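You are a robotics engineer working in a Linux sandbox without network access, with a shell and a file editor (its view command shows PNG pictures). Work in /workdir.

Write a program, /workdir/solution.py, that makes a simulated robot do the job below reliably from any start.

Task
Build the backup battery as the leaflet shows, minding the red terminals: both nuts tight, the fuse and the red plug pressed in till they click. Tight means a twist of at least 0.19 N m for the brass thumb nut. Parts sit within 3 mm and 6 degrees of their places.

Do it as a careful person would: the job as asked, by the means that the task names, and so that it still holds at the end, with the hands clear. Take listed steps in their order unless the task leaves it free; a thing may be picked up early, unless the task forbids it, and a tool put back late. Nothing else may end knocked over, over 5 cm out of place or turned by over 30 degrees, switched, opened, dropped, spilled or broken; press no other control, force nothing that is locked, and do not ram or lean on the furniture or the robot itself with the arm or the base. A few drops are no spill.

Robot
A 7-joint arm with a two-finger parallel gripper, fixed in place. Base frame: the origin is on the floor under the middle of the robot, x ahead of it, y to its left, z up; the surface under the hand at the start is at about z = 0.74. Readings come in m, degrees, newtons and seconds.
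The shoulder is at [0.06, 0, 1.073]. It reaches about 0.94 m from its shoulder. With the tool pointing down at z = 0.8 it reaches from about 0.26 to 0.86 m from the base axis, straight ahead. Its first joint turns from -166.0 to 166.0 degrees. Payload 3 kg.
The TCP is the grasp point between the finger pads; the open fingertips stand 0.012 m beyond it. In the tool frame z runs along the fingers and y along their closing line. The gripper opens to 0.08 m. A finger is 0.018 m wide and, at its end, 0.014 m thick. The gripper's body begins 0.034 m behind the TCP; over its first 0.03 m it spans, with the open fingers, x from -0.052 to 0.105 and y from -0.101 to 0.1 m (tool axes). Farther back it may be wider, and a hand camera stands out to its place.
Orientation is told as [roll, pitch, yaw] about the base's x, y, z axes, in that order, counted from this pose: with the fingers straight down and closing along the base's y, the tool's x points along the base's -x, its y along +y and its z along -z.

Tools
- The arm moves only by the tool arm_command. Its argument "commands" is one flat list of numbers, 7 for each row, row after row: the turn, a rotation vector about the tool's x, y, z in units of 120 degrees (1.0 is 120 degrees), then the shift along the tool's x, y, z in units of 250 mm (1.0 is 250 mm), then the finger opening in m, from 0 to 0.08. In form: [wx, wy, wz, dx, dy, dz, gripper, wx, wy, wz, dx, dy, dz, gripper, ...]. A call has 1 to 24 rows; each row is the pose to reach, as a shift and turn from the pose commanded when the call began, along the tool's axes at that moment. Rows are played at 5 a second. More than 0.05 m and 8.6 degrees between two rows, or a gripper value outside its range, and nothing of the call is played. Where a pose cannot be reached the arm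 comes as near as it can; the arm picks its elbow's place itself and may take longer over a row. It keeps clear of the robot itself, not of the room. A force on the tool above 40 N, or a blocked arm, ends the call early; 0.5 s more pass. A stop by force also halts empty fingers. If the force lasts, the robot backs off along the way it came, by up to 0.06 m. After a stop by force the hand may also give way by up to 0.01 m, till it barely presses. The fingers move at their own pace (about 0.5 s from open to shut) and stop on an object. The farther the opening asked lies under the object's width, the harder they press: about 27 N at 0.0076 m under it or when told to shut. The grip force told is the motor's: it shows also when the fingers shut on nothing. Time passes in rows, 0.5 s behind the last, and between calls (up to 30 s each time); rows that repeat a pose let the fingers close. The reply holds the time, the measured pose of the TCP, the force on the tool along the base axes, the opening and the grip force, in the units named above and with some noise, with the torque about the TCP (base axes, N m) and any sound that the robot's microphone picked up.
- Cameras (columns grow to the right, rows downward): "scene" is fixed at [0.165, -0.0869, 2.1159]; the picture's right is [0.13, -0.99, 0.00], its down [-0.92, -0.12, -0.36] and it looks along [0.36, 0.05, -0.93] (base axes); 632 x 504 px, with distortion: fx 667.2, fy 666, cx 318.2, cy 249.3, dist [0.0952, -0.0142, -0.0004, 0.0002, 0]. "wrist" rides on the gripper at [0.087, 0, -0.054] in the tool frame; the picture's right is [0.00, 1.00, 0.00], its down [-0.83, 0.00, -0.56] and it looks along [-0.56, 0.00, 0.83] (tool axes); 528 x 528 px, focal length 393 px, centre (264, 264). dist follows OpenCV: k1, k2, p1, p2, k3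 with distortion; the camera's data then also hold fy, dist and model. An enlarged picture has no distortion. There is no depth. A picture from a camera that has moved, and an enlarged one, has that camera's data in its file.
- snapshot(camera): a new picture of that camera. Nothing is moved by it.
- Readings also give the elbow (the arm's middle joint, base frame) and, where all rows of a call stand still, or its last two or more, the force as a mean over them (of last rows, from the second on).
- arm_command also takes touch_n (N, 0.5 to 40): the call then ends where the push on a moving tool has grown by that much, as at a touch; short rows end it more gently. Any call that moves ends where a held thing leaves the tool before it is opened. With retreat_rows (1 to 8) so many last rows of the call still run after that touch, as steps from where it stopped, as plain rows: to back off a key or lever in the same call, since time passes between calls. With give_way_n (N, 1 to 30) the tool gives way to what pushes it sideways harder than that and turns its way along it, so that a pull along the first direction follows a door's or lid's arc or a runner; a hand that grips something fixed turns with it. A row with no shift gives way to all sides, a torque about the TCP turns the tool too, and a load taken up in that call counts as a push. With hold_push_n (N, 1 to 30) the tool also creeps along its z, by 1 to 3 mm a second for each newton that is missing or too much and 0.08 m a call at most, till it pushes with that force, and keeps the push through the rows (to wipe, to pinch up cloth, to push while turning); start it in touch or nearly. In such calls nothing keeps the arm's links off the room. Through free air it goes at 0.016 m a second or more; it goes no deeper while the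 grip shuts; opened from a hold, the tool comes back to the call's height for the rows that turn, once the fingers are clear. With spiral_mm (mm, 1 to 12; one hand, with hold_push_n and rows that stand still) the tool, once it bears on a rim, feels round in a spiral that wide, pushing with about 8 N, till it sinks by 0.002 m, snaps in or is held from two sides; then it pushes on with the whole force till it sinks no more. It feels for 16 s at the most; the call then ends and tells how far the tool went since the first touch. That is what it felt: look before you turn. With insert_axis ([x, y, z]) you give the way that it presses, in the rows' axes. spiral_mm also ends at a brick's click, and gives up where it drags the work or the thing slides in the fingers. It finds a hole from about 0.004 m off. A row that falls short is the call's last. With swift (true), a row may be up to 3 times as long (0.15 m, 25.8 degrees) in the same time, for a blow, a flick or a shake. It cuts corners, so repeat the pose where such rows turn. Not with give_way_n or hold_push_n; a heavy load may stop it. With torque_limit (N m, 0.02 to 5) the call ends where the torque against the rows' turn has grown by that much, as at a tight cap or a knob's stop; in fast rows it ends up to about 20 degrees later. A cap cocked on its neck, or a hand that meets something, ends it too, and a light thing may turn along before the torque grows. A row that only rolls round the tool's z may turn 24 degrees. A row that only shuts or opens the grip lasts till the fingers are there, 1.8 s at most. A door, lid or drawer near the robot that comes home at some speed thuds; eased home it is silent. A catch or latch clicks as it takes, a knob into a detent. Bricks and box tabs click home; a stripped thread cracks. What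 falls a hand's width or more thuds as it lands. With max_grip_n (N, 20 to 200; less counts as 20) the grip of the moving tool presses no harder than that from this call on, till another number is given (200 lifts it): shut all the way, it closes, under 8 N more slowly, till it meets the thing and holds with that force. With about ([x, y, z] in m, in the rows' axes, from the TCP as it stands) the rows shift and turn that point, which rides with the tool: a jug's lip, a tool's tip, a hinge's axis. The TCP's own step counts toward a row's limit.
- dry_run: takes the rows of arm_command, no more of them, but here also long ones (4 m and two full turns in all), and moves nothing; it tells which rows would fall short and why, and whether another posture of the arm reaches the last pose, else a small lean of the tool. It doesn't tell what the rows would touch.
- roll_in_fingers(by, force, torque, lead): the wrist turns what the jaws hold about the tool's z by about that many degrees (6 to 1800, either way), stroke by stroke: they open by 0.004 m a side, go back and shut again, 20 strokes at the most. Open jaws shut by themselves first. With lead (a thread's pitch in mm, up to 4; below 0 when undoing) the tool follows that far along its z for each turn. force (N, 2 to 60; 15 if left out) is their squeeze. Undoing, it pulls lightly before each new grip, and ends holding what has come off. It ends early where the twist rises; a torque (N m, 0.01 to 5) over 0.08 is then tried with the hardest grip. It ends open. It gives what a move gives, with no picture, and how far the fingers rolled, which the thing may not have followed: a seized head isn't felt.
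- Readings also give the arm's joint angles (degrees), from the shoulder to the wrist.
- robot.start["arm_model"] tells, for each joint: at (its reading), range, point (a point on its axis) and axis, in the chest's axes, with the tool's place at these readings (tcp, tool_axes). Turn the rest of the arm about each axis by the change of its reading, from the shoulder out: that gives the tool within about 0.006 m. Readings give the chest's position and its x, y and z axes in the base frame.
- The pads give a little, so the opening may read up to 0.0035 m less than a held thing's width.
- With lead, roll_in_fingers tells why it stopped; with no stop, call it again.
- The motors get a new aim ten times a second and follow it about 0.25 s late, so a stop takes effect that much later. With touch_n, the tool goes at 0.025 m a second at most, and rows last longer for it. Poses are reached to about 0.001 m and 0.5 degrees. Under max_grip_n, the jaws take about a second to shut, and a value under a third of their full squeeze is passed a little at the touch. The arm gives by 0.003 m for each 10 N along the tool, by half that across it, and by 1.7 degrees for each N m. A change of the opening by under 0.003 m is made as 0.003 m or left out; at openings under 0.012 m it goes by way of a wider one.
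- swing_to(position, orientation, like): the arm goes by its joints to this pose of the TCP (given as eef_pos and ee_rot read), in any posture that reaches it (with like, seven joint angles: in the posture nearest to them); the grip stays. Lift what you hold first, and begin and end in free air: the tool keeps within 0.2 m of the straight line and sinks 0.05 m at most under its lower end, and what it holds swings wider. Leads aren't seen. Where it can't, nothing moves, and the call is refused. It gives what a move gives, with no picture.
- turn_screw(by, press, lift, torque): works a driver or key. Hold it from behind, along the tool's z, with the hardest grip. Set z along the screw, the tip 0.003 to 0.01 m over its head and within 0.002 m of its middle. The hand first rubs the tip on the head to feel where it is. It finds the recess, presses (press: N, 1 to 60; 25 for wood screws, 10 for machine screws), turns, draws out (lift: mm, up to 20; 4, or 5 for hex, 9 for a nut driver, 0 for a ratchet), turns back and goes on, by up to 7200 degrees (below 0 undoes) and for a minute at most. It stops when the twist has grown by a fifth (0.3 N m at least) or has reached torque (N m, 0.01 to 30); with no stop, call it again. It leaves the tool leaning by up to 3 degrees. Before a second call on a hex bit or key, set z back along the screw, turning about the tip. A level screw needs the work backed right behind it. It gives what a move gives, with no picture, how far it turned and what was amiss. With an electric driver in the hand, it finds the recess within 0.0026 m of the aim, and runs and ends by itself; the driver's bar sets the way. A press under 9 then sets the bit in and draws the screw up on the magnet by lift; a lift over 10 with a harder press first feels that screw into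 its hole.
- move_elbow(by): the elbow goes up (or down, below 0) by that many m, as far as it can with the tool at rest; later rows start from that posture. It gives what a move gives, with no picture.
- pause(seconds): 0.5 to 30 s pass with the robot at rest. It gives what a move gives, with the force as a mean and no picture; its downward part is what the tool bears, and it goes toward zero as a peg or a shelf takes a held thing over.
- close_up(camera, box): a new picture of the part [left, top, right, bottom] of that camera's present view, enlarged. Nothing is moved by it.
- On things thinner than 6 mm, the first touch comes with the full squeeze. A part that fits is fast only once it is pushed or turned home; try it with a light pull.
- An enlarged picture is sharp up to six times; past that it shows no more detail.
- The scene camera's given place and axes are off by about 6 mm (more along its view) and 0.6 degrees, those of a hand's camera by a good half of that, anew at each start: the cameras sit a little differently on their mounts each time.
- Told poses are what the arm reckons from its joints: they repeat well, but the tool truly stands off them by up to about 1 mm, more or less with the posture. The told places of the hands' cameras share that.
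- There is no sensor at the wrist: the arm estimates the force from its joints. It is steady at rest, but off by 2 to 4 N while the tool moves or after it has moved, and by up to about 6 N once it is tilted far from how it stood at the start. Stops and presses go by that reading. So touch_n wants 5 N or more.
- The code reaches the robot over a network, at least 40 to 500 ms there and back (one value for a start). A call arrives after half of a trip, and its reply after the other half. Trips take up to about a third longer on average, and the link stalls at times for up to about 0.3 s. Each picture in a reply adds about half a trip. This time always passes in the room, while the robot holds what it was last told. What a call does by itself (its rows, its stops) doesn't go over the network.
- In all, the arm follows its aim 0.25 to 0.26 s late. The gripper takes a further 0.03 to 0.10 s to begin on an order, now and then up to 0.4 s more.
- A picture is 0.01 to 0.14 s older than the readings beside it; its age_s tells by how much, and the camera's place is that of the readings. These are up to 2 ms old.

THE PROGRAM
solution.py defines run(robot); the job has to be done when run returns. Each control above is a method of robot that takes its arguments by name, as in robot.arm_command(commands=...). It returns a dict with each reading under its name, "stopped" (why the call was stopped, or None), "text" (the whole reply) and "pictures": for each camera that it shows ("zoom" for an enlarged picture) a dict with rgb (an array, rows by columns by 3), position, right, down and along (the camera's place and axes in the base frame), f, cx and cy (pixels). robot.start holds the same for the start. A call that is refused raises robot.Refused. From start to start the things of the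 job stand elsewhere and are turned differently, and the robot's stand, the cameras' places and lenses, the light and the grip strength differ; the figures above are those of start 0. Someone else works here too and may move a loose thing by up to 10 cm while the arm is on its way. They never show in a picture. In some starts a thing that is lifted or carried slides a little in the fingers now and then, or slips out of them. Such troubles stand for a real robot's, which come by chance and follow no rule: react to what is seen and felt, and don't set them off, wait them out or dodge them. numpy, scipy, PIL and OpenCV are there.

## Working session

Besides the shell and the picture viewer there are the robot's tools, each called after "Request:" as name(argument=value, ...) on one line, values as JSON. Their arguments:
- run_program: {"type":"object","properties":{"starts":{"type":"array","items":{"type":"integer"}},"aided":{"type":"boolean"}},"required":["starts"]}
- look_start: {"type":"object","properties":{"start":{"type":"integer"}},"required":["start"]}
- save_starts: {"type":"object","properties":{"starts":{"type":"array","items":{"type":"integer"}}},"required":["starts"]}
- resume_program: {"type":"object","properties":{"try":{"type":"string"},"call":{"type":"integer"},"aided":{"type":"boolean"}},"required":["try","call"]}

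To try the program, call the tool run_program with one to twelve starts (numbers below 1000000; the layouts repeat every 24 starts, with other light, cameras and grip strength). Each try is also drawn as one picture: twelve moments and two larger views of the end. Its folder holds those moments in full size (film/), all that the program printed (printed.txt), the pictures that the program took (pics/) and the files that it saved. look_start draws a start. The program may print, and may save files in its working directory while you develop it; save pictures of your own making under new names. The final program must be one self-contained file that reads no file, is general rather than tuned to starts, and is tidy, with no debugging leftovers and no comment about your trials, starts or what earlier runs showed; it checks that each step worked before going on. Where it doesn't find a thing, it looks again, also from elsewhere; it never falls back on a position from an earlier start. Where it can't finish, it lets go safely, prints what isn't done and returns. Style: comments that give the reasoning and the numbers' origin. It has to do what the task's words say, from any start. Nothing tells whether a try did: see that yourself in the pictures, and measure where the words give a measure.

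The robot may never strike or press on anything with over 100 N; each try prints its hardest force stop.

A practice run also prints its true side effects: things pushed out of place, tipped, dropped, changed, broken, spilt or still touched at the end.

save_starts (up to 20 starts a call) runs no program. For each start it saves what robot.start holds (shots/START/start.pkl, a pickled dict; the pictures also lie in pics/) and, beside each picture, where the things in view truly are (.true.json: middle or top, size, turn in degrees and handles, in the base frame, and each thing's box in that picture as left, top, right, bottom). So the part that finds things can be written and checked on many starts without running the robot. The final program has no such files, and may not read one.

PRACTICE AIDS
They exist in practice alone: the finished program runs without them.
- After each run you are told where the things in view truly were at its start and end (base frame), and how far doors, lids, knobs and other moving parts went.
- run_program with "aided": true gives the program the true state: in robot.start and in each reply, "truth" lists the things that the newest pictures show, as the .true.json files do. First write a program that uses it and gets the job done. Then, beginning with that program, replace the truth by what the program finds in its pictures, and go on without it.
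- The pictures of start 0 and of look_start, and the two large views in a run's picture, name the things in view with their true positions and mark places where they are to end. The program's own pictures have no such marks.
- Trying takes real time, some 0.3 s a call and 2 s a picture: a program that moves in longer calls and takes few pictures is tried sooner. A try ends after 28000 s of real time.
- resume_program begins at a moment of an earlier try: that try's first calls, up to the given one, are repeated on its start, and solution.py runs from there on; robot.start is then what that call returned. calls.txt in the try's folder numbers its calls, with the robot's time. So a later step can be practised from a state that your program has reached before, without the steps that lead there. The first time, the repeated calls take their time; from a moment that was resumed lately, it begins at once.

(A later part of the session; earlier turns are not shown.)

```bash
cd /workdir && cat src/j_job.py
```

```text
# ---------------------------------------------------------------- the job

class Job:
    TRIES = 30  # grips and setbacks for one part
    # Where a part is aimed at, try after try (mm): the seats leave 0.5 to 1 mm a side, and chamfers as much again.
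    AIMS = [(0, 0), (0, 0), (0.9, 0), (-0.9, 0), (0, 1.1), (0, -1.1), (0, 2), (0, -2)]

    def __init__(self, robot):
        self.arm = Arm(robot)
        self.bench = Bench(self.arm)
        self.planner = Planner(self.bench)
        self.done = 0  # the number of the last seat whose step is finished
        self.stuck = 0  # how many times running there has been no plan
        self.foresight = 6  # how many more times, at the most, the parts that come after the lid are seen to before it
        self.slid = np.zeros(3)  # how far the battery has been slid to make room
        self.goal = self.arm.T  # the tool pose at which a part is to be taken or left next

    # ---- taking and leaving

    def approach(self, part, grip):
        """Hover over the place where the part is to be gripped."""
        self.goal = part.T @ grip.poses[0]
        posture = Station(self.bench, part, part.T, grip).postures[0]
        self.arm.set_jaws(max(grip.widths[0] + 14 * MM, 0.05))
        self.bench.travel(pose(p=way_up(self.goal) * HOVER) @ self.goal, posture)

    def descend(self, part, grip):
        """Go down to the part from the hovering place, with the jaws as wide as there is room for."""
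        arm, bench = self.arm, self.bench
        tool, width = part.T @ grip.poses[0], grip.widths[0]
        if np.isinf(Station(bench, part, part.T, grip, room=0.5 * MM).costs[0]) or gap(arm.T, tool)[1] > 20:
            raise Setback(f"the {part.name} lies otherwise than it seemed")
        way = way_up(tool)
        openings = [ajar(width) + extra * MM * bool(width) for extra in (0, 3, 6, 10)]
        gaps = [clearance(tool, hand(o), bench.things, way * HOVER, 3 * MM)[0] for o in openings]
        arm.set_jaws(max(o for o, g in zip(openings, gaps) if g >= gaps[0] - 0.1 * MM))
        bench.go(pose(p=way * 0.04) @ tool)
        if part not in bench.trusted and not bench.outlined(part, bench.look(part.corners, wide=False)):
            bench.trusted.append(part)
            part.views = []
            bench.go(pose(p=way * HOVER) @ tool)
            raise Setback(f"the {part.name} seems to have been moved")
        part.tried.append(grip.poses[0])
        if not (arm.feel(pose(p=way * 0.006) @ tool) and arm.feel(tool)):
            arm.move(pose(p=way * HOVER) @ tool)
            bench.recover(part)
            bench.review(part.middle)
            raise Setback(f"the fingers met something on the way to the {part.name}")
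        return tool

    def seize(self, part, grip):
        arm, width = self.arm, grip.widths[0]
        tool = self.descend(part, grip)
        if part.corners[:, 2].max() < TABLE + 6 * MM:  # for a thin part the fingers bear on the table with some 3 N
            arm.move(shift(z=-min(finger.lift for finger in fingers(tool, width)) - 1 * MM) @ tool)
        arm.roll([0] * 2, [min(arm.asked, ajar(width - 2 * MM))] * 2)  # with little run-up the pads meet it gently
        arm.set_jaws(0)
        if not max(0.5 * MM, 0.5 * width - 2 * MM) < arm.opening < width + 2 * MM:
            self.unhand(max(width, arm.opening))
            self.bench.recover(part)
            raise Setback(f"the grip on the {part.name} failed")
        return tool

    def unhand(self, width, back=0.0):
        """Open, and go up; but first back along the fingers by so much."""
        arm = self.arm
        arm.set_jaws(ajar(width))
        tool, way = arm.aim @ shift(z=-back), way_up(arm.aim)
        arm.feel(*[tool] * bool(back), pose(p=way * 0.025) @ tool)
        arm.move(pose(p=way * HOVER) @ tool)  # as far as the arm reaches

    def take(self, part, grip):
        arm, bench = self.arm, self.bench
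        self.approach(part, grip)
        bench.inspect(part)
        tool = self.seize(part, grip)
        bench.hold(part, inv(grip.poses[0]), min(grip.widths[0], arm.opening + 2 * MM))
        arm.feel(shift(z=0.02) @ tool)
        bench.check_hold()
        bench.go(pose(p=way_up(tool) * HOVER) @ tool)
        bench.sight_load(bench.look(bench.load().corners, wide=False))

    def shove(self, part, grip, way):
        """Move a part over the table with the shut fingertips, which bear down with some 6 N."""
        arm, bench = self.arm, self.bench
        self.approach(part, grip)
        bench.inspect(part)
        tool = self.descend(part, grip)
        arm.feel(shift(z=-0.01) @ tool, force=8)
        arm.move(shift(z=-1.5 * MM) @ arm.T)
        arm.feel(shift(*way) @ arm.aim, force=20)
        gone = (arm.T - tool)[:3, 3] * (1, 1, 0)
        part.T = shift(*gone) @ part.T
        arm.feel(shift(*gone - 4 * MM * unit(way)) @ tool)
        self.unhand(0)
        arm.set_jaws(0.06)
        bench.recover(part)

    def slide(self, grip, way):
        """Slide the battery over the table. It lags some 6 mm behind the hand, as arm and grip give."""
        arm, bench, frame, lag = self.arm, self.bench, self.bench.built[0], 6 * MM * unit(way)
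        self.approach(frame, grip)
        views = bench.look()
        bench.check_around(views[0])
        bench.sight_battery(views)
        bench.trusted.append(frame)
        tool, before = self.seize(frame, grip), frame.middle
        arm.feel(shift(*way + lag) @ tool, force=25)
        bench.shift_battery(shift(*(arm.T - tool)[:2, 3] - lag[:2]) @ frame.T)
        self.unhand(grip.widths[0], back=0.04)  # out from under the lid's end
        if bench.sight_battery(bench.look()) < 0.35:  # it may have lagged and turned
            bench.recover(frame)
        self.slid += (frame.middle - before) * (1, 1, 0)

    def look_ahead(self):
        """With its lid on, the battery is harder to slide and to reach over. So now is the time to slide it, if it
        stands too far off for the upright hand or bars the way to a later part. Returns a plan to fetch such a part."""
        planner, barred = self.planner, self.planner.barred(self.bench.loose("nut", "fuse", "plug"))

        def enough():
            return all(map(planner.within_grasp, barred)) and all(planner.stance(seat) for seat in SEATS if seat.stop)

        for part in barred:
            self.bench.recover(part)
        slide = not enough() and planner.make_room(enough, (0.035, 0.05))
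        if slide:
            self.slide(*slide)
        plan = planner.removal(planner.barred(barred))
        if not (slide or plan):
            self.foresight = 0
            self.slide_back()
        return plan

    def slide_back(self):
        """Nothing may end over 5 cm out of its place; 4 cm leave some for what the nuts' strokes drag."""
        for rest in (0.015, 0.028) * 3:
            way = rest * unit(self.slid) - self.slid
            grip = np.linalg.norm(self.slid) > 0.04 and self.planner.slide_grip(way)
            try:
                if grip:
                    self.slide(grip, way)
            except Setback as setback:
                print(f"the battery: {setback}")

    def let_go(self):
        self.bench.check_hold()
        part = self.bench.release()
        self.unhand(self.bench.width)
        return part

    def carry_to(self, station):
        """Bring the load over the station and see that, as it is held by then, the hand has room there."""
        bench = self.bench
        self.goal = station.T @ inv(bench.in_hand)
        bench.travel(shift(z=station.rise) @ self.goal, station.postures[0])
        views = bench.look(np.vstack([bench.load().corners, bench.held.at(station.T).corners]))
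        bench.sight_load(views)
        bench.check_around(views[0])
        if not self.planner.recheck(station):
            raise Setback(f"the {bench.held.name} has shifted in the fingers")
        return views

    def put_down(self, station):
        arm, bench = self.arm, self.bench
        self.carry_to(station)
        bench.go(shift(z=0.035) @ station.T @ inv(bench.in_hand))
        if station.in_holder:
            return self.stand_up(station)
        if arm.feel(shift(z=0.004) @ station.T @ inv(bench.in_hand)):
            arm.feel(station.T @ inv(bench.in_hand))
        part = self.let_go()
        if gap(station.T, station.rest.T)[1] > 1:
            bench.recover(part)

    def set_aside(self):
        """Lower the load onto a bare spot till it or the fingers touch, however it may be held."""
        arm, bench = self.arm, self.bench
        turns = np.array([rz(yaw) @ DOWN for yaw in range(0, 360, 45)])
        tools = self.planner.bare_spots(bench.held)[0] @ pose(turns, 0.15 * UP)
        postures, reached = arm.kin.postures(tools)
        k = (np.abs(postures - arm.q).max(1) + 1000 * ~reached).argmin()
        bench.travel(tools[k], postures[k])
        arm.feel(shift(z=(TIP + 2) * MM - 0.15) @ tools[k])
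        return self.let_go()

    def stand_up(self, station):
        """From just over the holder, drop the load into its slot."""
        arm, bench, holder = self.arm, self.bench, self.bench.named("holder")[0]
        local, sunk = inv(holder.T) @ station.T, inv(holder.T) @ station.rest.T

        def tool(up):
            return shift(z=up) @ holder.T @ local @ inv(bench.in_hand)

        for up in (0.014, 0.009):
            views = bench.look(np.vstack([bench.load().corners, holder.corners]))
            bench.sight_load(views)
            if bench.sight_holder(views) < 0.3:
                bench.go(tool(HOVER))
                bench.recover(holder)
                raise Setback("the holder isn't where it was")
            arm.feel(tool(up))
        arm.feel(tool(0))
        bench.check_hold()
        if (arm.T - tool(0))[2, 3] > 3 * MM:
            bench.go(tool(HOVER))
            raise Setback("it won't go into the holder")
        self.let_go().T = holder.T @ sunk

    # ---- putting a part in

    def insert(self, station):
        """Lower the load into its seat and let go. Returns the part, or None if it won't go in."""
        arm, bench, seat = self.arm, self.bench, station.seat
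        stop = max(station.stop, seat.stop)

        def goal(up, x=0.0, y=0.0):
            return nearest_twin(seat.name, seat_pose(seat, bench.built) @ shift(x, y, up), station.T)

        def tool(*place):
            return goal(*place) @ inv(bench.in_hand)

        def lower(*places):
            """Tells whether the tool came within 2.5 mm of the last place's height."""
            arm.feel(*(tool(*place) for place in places))
            bench.check_hold()
            return (arm.T - tool(*places[-1]))[2, 3] < 2.5 * MM

        def sight():
            views = bench.look(np.vstack([bench.load().corners, bench.held.at(goal(seat.gate)).corners]))
            bench.sight_load(views)
            bench.sight_battery(views, seat.on)
            if seat.name == "nut":
                bench.sight_stud(views, seat)

        if bench.sight_battery(self.carry_to(station), seat.on) < 0.2:
            bench.recover(bench.built[0])
            raise Setback("the battery isn't where it was")
        past = (PILLAR_TOP - FLOOR - 10) * MM
        by_pillar = [(past + 0.06, seat.aside), (past, seat.aside), (past - 0.03, seat.aside / 3)]
        arm.snapped = False
        if lower(*by_pillar * bool(seat.aside), (seat.gate + 0.012,)):
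            for x, y in np.array(self.AIMS) * MM:
                sight()
                for _ in range(4):  # the arm lands better after a move than it corrects at rest
                    lower((seat.gate + 0.005, x, y))
                    lower((seat.gate + 0.0015, x, y))
                    if np.linalg.norm((bench.load().T - goal(0, x, y))[:2, 3]) < 0.3 * MM:
                        break
                if (lower((max(seat.gate - 0.005, stop), x, y))
                        and (seat.gate < 0.02 or lower((stop + 0.005,))) and lower((stop,))):
                    if seat.gate < 0.02:  # a small part may have swivelled in the fingers instead of going in
                        bench.sight_load(bench.look(bench.load().corners, wide=False))
                    if self.sits(bench.load(), seat, stop):
                        if station.stop < stop or seat is SEATS[-1] and arm.T[2, 2] < -0.9:
                            self.push_home(arm.aim, stop + 2 * MM)
                        part = self.let_go()
                        part.T = shift(z=seat.stop - stop) @ part.T
                        return part
                bench.go(shift(z=max(0, (goal(seat.gate + 0.008) - bench.load().T)[2, 3])) @ arm.T)
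        bench.go(shift(z=(goal(station.rise + stop) - bench.load().T)[2, 3]) @ arm.T)

    def sits(self, part, seat, stop=0.0):
        """Whether the part is in its seat, or at most stop over it, within the task's 3 mm and 6 degrees. The small
        parts on the lid are seen up to 2.5 mm too high; a nut or a fuse that isn't fast stands 6 mm higher still."""
        local = inv(seat_pose(seat, self.bench.built)) @ part.T
        skew = gap(np.eye(4), nearest_twin(part.name, local, np.eye(4)))[1]
        x, y, z = apply(local, part.shape.centre) - apply(nearest_twin(part.name, np.eye(4), local), part.shape.centre)
        return np.hypot(x, y) < 2.8 * MM and -3 * MM < z < stop + (4.2 if seat.stop else 2.8) * MM and skew < 5

    def verify(self, part, seat, stop=0.0):
        """See that the part sits, from where the hand is or else from other sides."""
        bench, views, left = self.bench, [], part.T

        def fit(start):
            part.T = start
            return adjust([part], views, bench.things, (2, 1), (2, 2, 2, 1.5, 1.5, 2)), part.T

        for attempt in range(3):
            if attempt:
                bench.vantage(part.middle, 0.22, views)
            views = bench.look(part.corners)
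            starts = [left, nearest_twin(part.name, shift(z=stop) @ seat_pose(seat, bench.built), left)]
            part.T = max(map(fit, starts), key=lambda result: result[0])[1]
            bench.sight_battery(views, seat.on)
            edges = adjust([part], views, bench.things, (1, 0.5), (1, 1, 1, 1, 1, 1))
            bench.paint(views, part)
            orient(part, views)
            if edges > 0.4 and bench.shows(part, views)[0] > 0.1 and self.sits(part, seat, stop):
                part.T = nearest_twin(part.name, part.T, seat_pose(seat, bench.built))
                return True
        part.T = left
        return False

    def choose(self, seat):
        """A plan for the next grip. Empty if, for want of one, something else was done that may help."""
        bench, planner = self.bench, self.planner
        while seat.name == "lid" and self.foresight:
            self.foresight -= 1
            plan = self.look_ahead()
            if plan:
                return plan
        parts, into_frame = bench.loose(seat.name), inv(bench.built[0].T)
        # One that has fallen onto the battery would be in the way of the others.
        astray = [part for part in parts if (np.abs(apply(into_frame, part.middle)[:2]) < (0.09, 0.045)).all()]
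        plan = astray and planner.plan(astray, seat) or planner.plan(parts, seat)
        self.stuck = 0 if plan else self.stuck + 1
        if self.stuck % 5 == 1 or not parts:  # something may have been seen wrongly
            bench.reconsider(parts)
            return ()
        return plan or planner.clearing(parts, seat) or self.rearrange(parts, seat)

    def rearrange(self, parts, seat):
        """Push a part to where it can be gripped; where that can't be done or hasn't helped, slide the battery."""
        planner = self.planner
        push = planner.seat_open(parts[0], seat) and planner.shoving(parts)
        slide = (self.stuck > 3 or not push) and planner.make_room(
            lambda: planner.workable(parts, seat) and planner.plan(parts, seat))
        if slide:
            self.slide(*slide)
        elif push:
            self.shove(*push)
        else:
            raise Setback("the hand has no room")

    def place(self, seat):
        """Get a part into the seat, by way of the table where no one grip does for both ends of the way."""
        bench, planner = self.bench, self.planner
        station, regrip, bumps = None, False, [self.arm.bumps]
        for _ in range(self.TRIES):
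            try:
                if self.arm.bumps > bumps[-1]:  # something isn't as it was thought to be
                    bumps.append(self.arm.bumps)
                    if len(bumps) > 4:
                        break
                    bench.review(self.arm.T[:3, 3] * (1, 1, 0) + (TABLE + 0.04) * UP)
                if not bench.held:
                    for part in bench.loose(seat.name):  # one that has turned out to be in stays in
                        if self.sits(part, seat, seat.stop) and self.verify(part, seat, seat.stop):
                            return part
                    plan = self.choose(seat)
                    if not plan:
                        continue
                    part, grip, station = plan
                    self.take(part, grip)
                    regrip = grip.costs[0] >= Grips.MAKESHIFT
                if bench.load_edges < 0.3:  # there is no telling how it is held
                    station, regrip = None, True
                station = station and planner.recheck(station) or planner.replan(seat, regrip)
                if not station:
                    bench.recover(self.set_aside())
                    continue
                if not station.seat:
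                    self.put_down(station)
                    continue
                part = self.insert(station)
                regrip = True
                if not part:
                    raise Setback("it won't go in")
                if not self.verify(part, station.seat, seat.stop):
                    bench.recover(part)
                    raise Setback("it doesn't sit right")
                if station.seat is seat:
                    return part
            except Setback as setback:
                print(f"{seat.label}: {setback}")
                bench.mishaps.append(self.goal)
                station = None
        raise Setback(f"{seat.label} isn't in its place")

    # ---- making a part fast

    def hover_over(self, seat, opening):
        """Go over the seat with the tool upright. Returns the tool's axes where it closes along the frame's y."""
        planner = self.planner
        slide = not planner.stance(seat) and planner.make_room(lambda: planner.stance(seat))
        if slide:
            self.slide(*slide)
        if not planner.stance(seat):
            raise Setback("the hand can't stand upright over it")
        R, tool, posture = planner.stance(seat)
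        self.arm.set_jaws(opening)
        self.bench.travel(tool, posture)
        return R

    def screw(self, nut, seat):
        """Run the nut down and tighten it. The strokes keep within 35 degrees of the frame's y, where the
        fingers clear the sockets, and their tips stay 8 mm over the nut's foot, above the terminals' caps."""
        arm, bench = self.arm, self.bench
        free, high, low = 30 * MM, (8 + TIP) * MM, (3 + TIP) * MM

        def tool(angle, height):
            return pose(rz(angle) @ R, nut.T[:3, 3] + height * UP)

        def sight():
            """Follow the nut, and the battery that the strokes drag along. Returns the way left to go."""
            views, before = bench.look(nut.corners, wide=False), nut.T
            if adjust([nut], views, bench.things, (3, 1.5, 0.8, 0.5), (0.5, 0.5, 0.01, 1.5, 1.5, 3)) < 0.35:
                nut.T = before
                raise Setback("the nut can't be made out")
            after, nut.T = nut.T, before
            bench.shift_battery(shift(*(after - before)[:2, 3]) @ bench.built[0].T)
            nut.T = after
            return (nut.T - seat_pose(seat, bench.built))[2, 3]

        R = self.hover_over(seat, free)
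        bench.sight_battery(bench.look(nut.corners))
        left, stalls = sight(), 0
        if not (arm.feel(tool(35, high + 0.012)) and arm.feel(tool(35, high))):
            raise Setback("the fingers met something on the way to the nut")
        while left > 0.6 * MM:  # the height is seen to a millimetre or two; the twist tells the rest
            for _ in range(min(6, int(left / MM / LEAD * 360 / 70) + 1)):
                # Rows of 23 degrees, and a rest at each end because the arm lags behind the jaws.
                bench.go(tool(35, high))
                if stalls:  # the thread hasn't caught: bear on it with some 5 N
                    arm.set_jaws(0)
                    arm.move(tool(35, high - 1.5 * MM))
                if not arm.roll([0, 0, 23, 46, 70, 70, 70, 70, 46, 23, 0], [0] * 7 + [free] * 4):
                    raise Setback(f"a stroke was stopped: {arm.state['stopped']}")
                nut.T = shift(z=-LEAD * MM * 70 / 360) @ nut.T
            before, left = left, sight()
            stalls = stalls + 1 if before - left < 0.35 * MM else 0
            if stalls and left < 3 * MM:
                break
            if stalls > 2:
                raise Setback("the nut doesn't run down")
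        # The pads hold best with the whole knurl between them; that low, they have to keep to the side
        # away from the cap. The twist is felt to about 0.1 N m only, so it has to pass 0.22 N m in six of
        # eight strokes, and each of them goes on till the pads slip: at 0.25 N m for a 25 N grip, more for a harder.
        start, tight = 30 * (seat.T[0, 3] < 0), []
        while sum(tight[-8:]) < 6:
            if len(tight) == 40:
                raise Setback("the nut doesn't get tight")
            bench.go(tool(start, high))
            if len(tight) % 4 == 0:
                sight()
            arm.feel(tool(start, low))
            arm.set_jaws(0)
            tight.append(not arm.roll(range(5, 31, 5), torque_limit=0.22))
            if tight[-1]:
                arm.roll(np.linspace(0, gap(arm.T, tool(start - 30, low))[1], 5)[1:])
            arm.set_jaws(free)
        arm.feel(shift(z=0.025) @ arm.aim)

    def push_home(self, tool, travel):
        """Push down from the tool pose, 1.5 mm (5 N) more at a time, till the catch is heard. Catches take
        25 N at the most, so one that has borne 31 N in silence was home already. Returns the way gone."""
        arm, unloaded = self.arm, self.arm.state["wrist_force"][2]
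        for depth in np.arange(0, 20, 1.5) * MM:
            moved = arm.play(arm.aim, [shift(z=-depth) @ tool])
            gone = (tool - arm.T)[2, 3]
            if not moved or arm.snapped or gone > travel or arm.state["wrist_force"][2] - unloaded > 31:
                break
        arm.play(arm.aim, [shift(z=1 * MM - gone) @ tool])
        return gone

    def press(self, part, seat):
        """Press the part home with the shut fingertips."""
        arm = self.arm
        R = self.hover_over(seat, 0)
        tool = pose(R, part.T[:3, 3] + (part.shape.corners[:, 2].max() + TIP * MM) * UP)
        arm.feel(shift(z=0.012) @ tool)
        arm.feel(shift(z=0.003) @ tool)
        part.T = shift(z=-self.push_home(tool, 0.012)) @ part.T
        self.bench.go(shift(z=0.05) @ tool)
        arm.set_jaws(0.05)

    def fasten(self, part, seat):
        for _ in range(4):
            try:
                if part.name == "nut":
                    self.screw(part, seat)
                elif not self.arm.snapped:
                    self.press(part, seat)
                if self.verify(part, seat):
                    return
                self.arm.snapped = False
            except Setback as setback:
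                print(f"{seat.label}: {setback}")
                self.arm.set_jaws(0.032)
                self.arm.move(shift(z=0.04) @ self.arm.T)
        raise Setback(f"{seat.label} isn't fast")

    # ---- from first to last

    def build(self):
        self.bench.survey()
        for seat in SEATS[self.done + 1:]:
            part = self.place(seat)
            self.bench.built.append(part)
            if seat.stop:
                self.fasten(part, seat)
            self.done += 1
            self.slide_back()

    def withdraw(self):
        """Put down what is still held, if need be right where it is, and take the hand away."""
        arm, bench = self.arm, self.bench
        try:
            if bench.held:
                self.set_aside()
        except Setback:
            if bench.held:
                arm.feel(shift(z=-bench.load().lift) @ arm.T)
                self.let_go()
        arm.move(*bench.loft(arm.T, arm.q, 0.28)[:2])


def run(robot):
    job = Job(robot)
    for stage in (job.build, job.withdraw):
        try:
            stage()
        except Setback as setback:
            print(f"Given up: {setback}.")
    missing = [seat.label for seat in SEATS[job.done + 1:]]
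    print(f"Not done: {', '.join(missing)}." if missing else "The battery is built.")
```

```bash
cd /workdir && sed -n 244,253p runs/043_start62/calls.txt | cut -c1-400; tail -12 runs/043_start62/log.txt | cut -c1-200; cat src/g_arm.py
```

```text
244 437.5 s arm_command
245 439.2 s arm_command
246 440.7 s arm_command
247 441.1 s close_up
248 443.2 s arm_command
249 449.3 s arm_command
250 450.7 s arm_command
251 452.6 s arm_command
252 455.7 s swing_to
253 457.0 s arm_command
[1352 2316.6] plan cell 4 NONE 0.0s
[1352 2316.6] RECONSIDER [] [array([0.46, 0.94, 0.86])]
[1394 2385.7]   now [('leaflet', array([0.45, 0.95, 0.86]))] 20
[1394 2385.7] plan cell 4 NONE 0.0s
[1394 2385.7] RECONSIDER [] [array([0.45, 0.95, 0.86])]
[1436 2454.8]   now [('leaflet', array([0.46, 0.94, 0.86]))] 20
[1436 2454.8] plan cell 4 NONE 0.0s
[1436 2454.8] RECONSIDER [] [array([0.46, 0.94, 0.86])]
[1478 2526.0]   now [('leaflet', array([0.46, 0.94, 0.86]))] 20
[1478 2526.0] PRINT Given up: cell 4 isn't in its place.
[1479 2532.8] PRINT Not done: cell 4, the left divider, the middle divider, the right divider, the rear link, the left front link, the right front link, the lid, the left nut, the right nut, the fuse,
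[1479 2532.8] END real 1916 cpu 283 rss 486


# ---------------------------------------------------------------- moving the arm

class Setback(Exception):
    """Something went amiss that a new look and a new try may mend."""


class Arm:
    GUARD = 10  # N: clear of the 2 to 6 N by which the force is misjudged in motion

    def __init__(self, robot):
        self.robot, self.state, self.kin = robot, robot.start, Kinematics(robot.start)
        self.aim, self.asked = self.T, min(self.opening, 0.08)  # the pose and the opening last commanded
        self.tip = np.zeros(3)  # the point, in the tool's axes, whose place matters most
        self.snapped = False  # whether a catch has been heard to snap
        self.bumps = 0  # how often the robot has stopped at its own force limit

    @property
    def T(self):
        return pose(Rotation.from_euler("xyz", self.state["ee_rot"], degrees=True).as_matrix() @ DOWN,
                    self.state["eef_pos"])

    @property
    def q(self):
        return np.array(self.state["joint angles"], float)

    @property
    def opening(self):
        return float(self.state["opening"])

    def call(self, control, aim, **arguments):
        """Work one of the robot's controls. Tells whether it ran through without a stop."""
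        try:
            self.state = getattr(self.robot, control)(**arguments)
        except self.robot.Refused as refusal:
            raise Setback(f"{control} was refused: {refusal}") from None
        self.aim = self.T if self.state["stopped"] else aim
        self.bumps += "its limit" in str(self.state["stopped"])
        self.snapped |= any(word in str(self.state.get("heard")) for word in ("snap", "click"))
        return not self.state["stopped"]

    def play(self, origin, poses, jaws=None, **options):
        """One row for each pose, with an opening if given; origin stands for the pose last commanded."""
        jaws = [self.asked] * len(poses) if jaws is None else jaws
        for first in range(0, len(poses), 24):
            local, openings = inv(origin) @ np.array(poses[first:first + 24]), jaws[first:first + 24]
            rows = np.column_stack([np.degrees(rotvec_of(local[:, :3, :3])) / 120, local[:, :3, 3] / 0.25, openings])
            origin, self.asked = origin @ local[-1], openings[-1]
            if not self.call("arm_command", origin, commands=rows.ravel().tolist(), **options):
                return False
        return True

    def roll(self, angles, jaws=None, **options):
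        """Rows that only turn about the tool's z, by these angles from where it is."""
        return self.play(self.aim, [self.aim @ pose(rz(angle)) for angle in angles], jaws, **options)

    def move(self, *goals, step=0.03, **options):
        """Straight from goal to goal, at step (m) a row. The arm stays up to 1 mm off its aim, partly
        by chance and partly for good, so each move takes out 0.6 of what the last one left at the tip."""
        distance, angle = gap(self.aim, self.T)
        origin = self.T
        if distance < 3 * MM and angle < 0.6:
            origin = shift(*0.6 * (apply(self.T, self.tip) - apply(self.aim, self.tip))) @ self.aim
        poses = [origin]
        for goal in goals:
            start = poses[-1]
            distance, angle = gap(start, goal)
            n = int(max(distance / step, angle / 7)) + 1
            poses += [between(start, goal, (k + 1) / n) for k in range(n)]
        return self.play(origin, poses[1:], **options)

    def feel(self, *goals, force=GUARD):
        """Like move, but slowly, and ending at a touch."""
        return self.move(*goals, step=0.01, touch_n=force)

    def swing(self, T, q):
        """Go by the joints to posture q; where the robot declines, lead the tool the same way by rows."""
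        angles = Rotation.from_matrix(T[:3, :3] @ DOWN).as_euler("xyz", degrees=True)
        try:
            return self.call("swing_to", T, position=T[:3, 3].tolist(), orientation=angles.tolist(), like=q.tolist())
        except Setback:
            return self.move(*self.kin.forward(np.linspace(self.q, q, 12))[0][1:-1], T) and gap(self.T, T)[0] < 0.01

    def set_jaws(self, opening):
        for _ in range(2):  # a stop by force would leave the fingers halted
            if self.roll([0] * 3, [min(opening, 0.08)] * 3):
                break
```

```bash
cd /workdir; ls runs/043_start62/film; ls runs/043_start62/pics | sed -n 1,400p | grep -E "^0?2(4|5)" ; cat exp/hooks.py; cat exp/m.py; cat exp/runpics.py
```

```text
00_0s.png
01_50s.png
02_150s.png
03_243s.png
04_379s.png
05_582s.png
06_890s.png
07_1098s.png
08_1353s.png
09_1664s.png
10_2160s.png
11_2533s.png
@after(Planner,'plan')
def _(s,parts,seat):
    t=time.time();r=yield
    if not r: log('plan',seat.label,'NONE %.1fs'%(time.time()-t));return
    part,g,st=r
    A=part.T@g.poses[0];B=st.T@g.poses[0]
    log('plan',seat.label,'at',part.middle,'w',g.widths[0]*1e3,'tcp',g.poses[0][:3,3]*1e3,'lean %.0f>%.0f'%(angle_between(A[:3,2],-UP),angle_between(B[:3,2],-UP)),'seat' if st.seat else 'slot' if st.in_holder else f'table {st.T[:3,3]} tilt {angle_between(st.T[:3,2],UP):.0f}>{angle_between(st.rest.T[:3,2],UP):.0f}','cost %.1f'%g.costs[0],'%.1fs'%(time.time()-t))
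@after(Planner,'replan')
def _(s,seat,regrip):
    st=yield
    log('replan',regrip,None if not st else 'seat' if st.seat else f'table {st.T[:3,3]}')
LAST={}
@after(Bench,'locate')
def _(s,*a,**k):
    LAST['locate']=yield
_adjust=adjust
def adjust(*a,**k):
    LAST['adjust']=r=_adjust(*a,**k)
    if a[0][0].name=='nut' and a[4][2]==.01 and a[4][0]==.5: log('   nut %.2f'%r,(inv(J[0].bench.built[0].T)@a[0][0].T)[:3,3]*1e3-(0,0,LID_Z))
    return r
@after(Bench,'sight_holder')
def _(s,views):
    h=s.named('holder')[0];old=h.T;e=yield
    log('  holder %.2f'%e,six(inv(old)@h.T));save(views,[h]+views[0].cover[2:],s.things,'hold')
@after(Bench,'shows')
def _(s,*a):
    LAST['shows']=yield
@after(Bench,'look')
def _(s,*a,**k):
    LAST['views']=yield
@after(Bench,'inspect')
def _(s,part):
    old=part.T;yield
    log('  inspect',np.array(LAST['locate']),six(inv(old)@part.T),'lift %.1f tilt %.0f'%(part.lift*1e3,angle_between(part.T[:3,2],UP)));save(part.views,[part],s.things,'insp')
@after(Bench,'sight_load')
def _(s,views):
    old=s.in_hand;yield
    log('  load %.2f'%s.load_edges,six(inv(old)@s.in_hand),'g',s.arm.opening,s.arm.state['grip_force'])
    if len(views)==1: save(views,[s.load()],s.things,'load')
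@after(Bench,'sight_battery')
def _(s,views,closely=()):
    old=s.built[0].T;e=yield
    log('  battery %.2f'%e,six(inv(old)@s.built[0].T));save(views,s.built+views[0].cover[2:],s.things,'bat')
@after(Bench,'recover')
def _(s,thing):
    old=thing.middle;log('  recover',thing.name,old,'shows',LAST.get('shows'))
    if 'views' in LAST: save(LAST['views'],[t for t in s.things if t.name!='leaflet'],s.things,'lost')
    yield
    log('  found',thing.middle,np.array(LAST['locate']),'lift %.1f tilt %.0f'%(thing.lift*1e3,angle_between(thing.T[:3,2],UP)))
    if thing.views: save(thing.views,[thing],s.things,'found')
@after(Job,'sits')
def _(s,part,seat,stop=0):
    r=yield
    if np.linalg.norm(part.middle-seat_pose(seat,s.bench.built)[:3,3])<.075 and (not r or part in s.bench.things): log('  sits' if r else '  SITS NOT',six(inv(seat_pose(seat,s.bench.built))@nearest_twin(part.name,part.T,seat_pose(seat,s.bench.built))))
@after(Job,'verify')
def _(s,part,seat,stop=0):
    r=yield
    log('VERIFY',seat.label,r,'%.2f'%LAST['adjust'],'%.2f'%LAST['shows'][0]);save(LAST['views'],[part],s.bench.things,'ver')
@after(Job,'slide')
def _(s,g,way):
    A=s.bench.built[0].T@g.poses[0];log('SLIDE',way*1e3,'tcp',g.poses[0][:3,3]*1e3,'lean %.0f'%angle_between(A[:3,2],-UP));yield
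    log('  slid',s.slid*1e3)
@after(Job,'place')
def _(s,seat):
    checkpoint(s,str(s.done));yield
@after(Arm,'roll')
def _(s,angles,jaws=None,**o):
    r=yield
    if o: log('   tight?',not r,s.state['torque'][2],s.state['wrist_force'])
@after(Bench,'survey')
def _(b):
    yield
    log('mount',six(b.optics.mount),'grip',b.arm.state['grip_force'])
    for t in b.things: log('   ',versus(t,[]))
@after(Job,'shove')
def _(s,part,g,way):
    A=part.T@g.poses[0];old=part.middle;log('SHOVE',part.name,old,way*1e3,'lean %.0f'%angle_between(A[:3,2],-UP));yield
    log('  shoved',(part.middle-old)*1e3)
@after(Bench,'reconsider')
def _(s,d):
    log('RECONSIDER',[t.middle for t in d],[t.middle for t in s.named('leaflet')]);yield
    log('  now',[(t.name,t.middle) for t in s.things if t not in s.built and (t in d or t.name=='leaflet')],len(s.things))
@after(Bench,'review')
def _(s,point):
    log('REVIEW',point);yield
@after(Bench,'sight_stud')
def _(s,views,seat):
    old=s.built[0].T;yield
    log('  stud %.2f'%LAST['adjust'],(inv(old)@s.built[0].T)[:2,3]*1e3)
import sys,cv2,numpy as np,glob
run=sys.argv[1];ims=[]
for n in sys.argv[2:]:
    f=sorted(glob.glob(f'/workdir/runs/{run}/v*{n}*.jpg'))[0] if '/' not in n else f'/workdir/runs/{run}/{n}'
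    im=cv2.imread(f);h=400;im=cv2.resize(im,(im.shape[1]*h//im.shape[0],h),interpolation=cv2.INTER_AREA)
    for k in range(0,im.shape[1]-100,h if im.shape[1]%h==0 else 10**6):
        t=cv2.resize(im[:,k:k+h] if im.shape[1]%h==0 else im,(h,h)).copy();cv2.putText(t,f.split('/')[-1][:-4],(4,16),0,.55,(0,0,255),2);ims.append(t)
while len(ims)%3 and len(ims)>3: ims.append(np.zeros_like(ims[0]))
cv2.imwrite('/workdir/tmp/m.png',np.vstack([np.hstack(ims[k:k+3]) for k in range(0,len(ims),3)]))
import json
from PIL import Image
def getpic(path):
    p=json.load(open(path.replace('.png','.json')));p['rgb']=np.array(Image.open(path).convert('RGB'));return p
def run_state(run,cp):
    c=pickle.load(open(f'/workdir/runs/{run}/cp_{cp}.pkl','rb'))
    o=Optics();o.mount,o.white=c['mount'],c['white']
    things=[Thing(n,SHAPES.get(n) or Shape([block("table",0,29,s[0]/MM,60,0,305)]),T) for n,T,s,v in c['things']]
    st=c['start'];T0=pose(Rotation.from_euler("xyz",st["ee_rot"],degrees=True).as_matrix()@DOWN,st["eef_pos"])
    cam=inv(T0)@View(st['pictures']['wrist'],o).told
    return c,o,things,cam
def runview(run,name,o,cam,opening):
    v=View(getpic(f'/workdir/runs/{run}/pics/{name}.png'),o);T=v.told@inv(cam);v.cover=fingers(T,opening);return v,T
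def six(D): return f'{D[:3,3]*1e3}mm {np.degrees(rotvec_of(D[:3,:3]))}deg'
class FakeRobot:
    Refused=RuntimeError
    def __init__(s,start): s.start=start
def offline_job(run,cp):
    c,o,things,cam=run_state(run,cp)
    job=Job(FakeRobot(c['start']));b=job.bench;b.optics.mount,b.optics.white,b.margin=o.mount,o.white,c['margin']
    b.things=things;b.built=[things[k] for k in c['built']]
    return job
def callpics(run):
    """call number -> picture name"""
    calls=[l.split() for l in open(f'/workdir/runs/{run}/calls.txt')]
    shots=[int(c[0]) for c in calls if c and c[-1] in('snapshot','close_up')]
    fs=sorted(glob.glob(f'/workdir/runs/{run}/pics/*.png'),key=lambda f:int(os.path.basename(f).split('_')[0]))
    fs=[os.path.basename(f)[:-4] for f in fs if 'scene' not in f]
    return dict(zip(shots[::-1],fs[::-1]))
```

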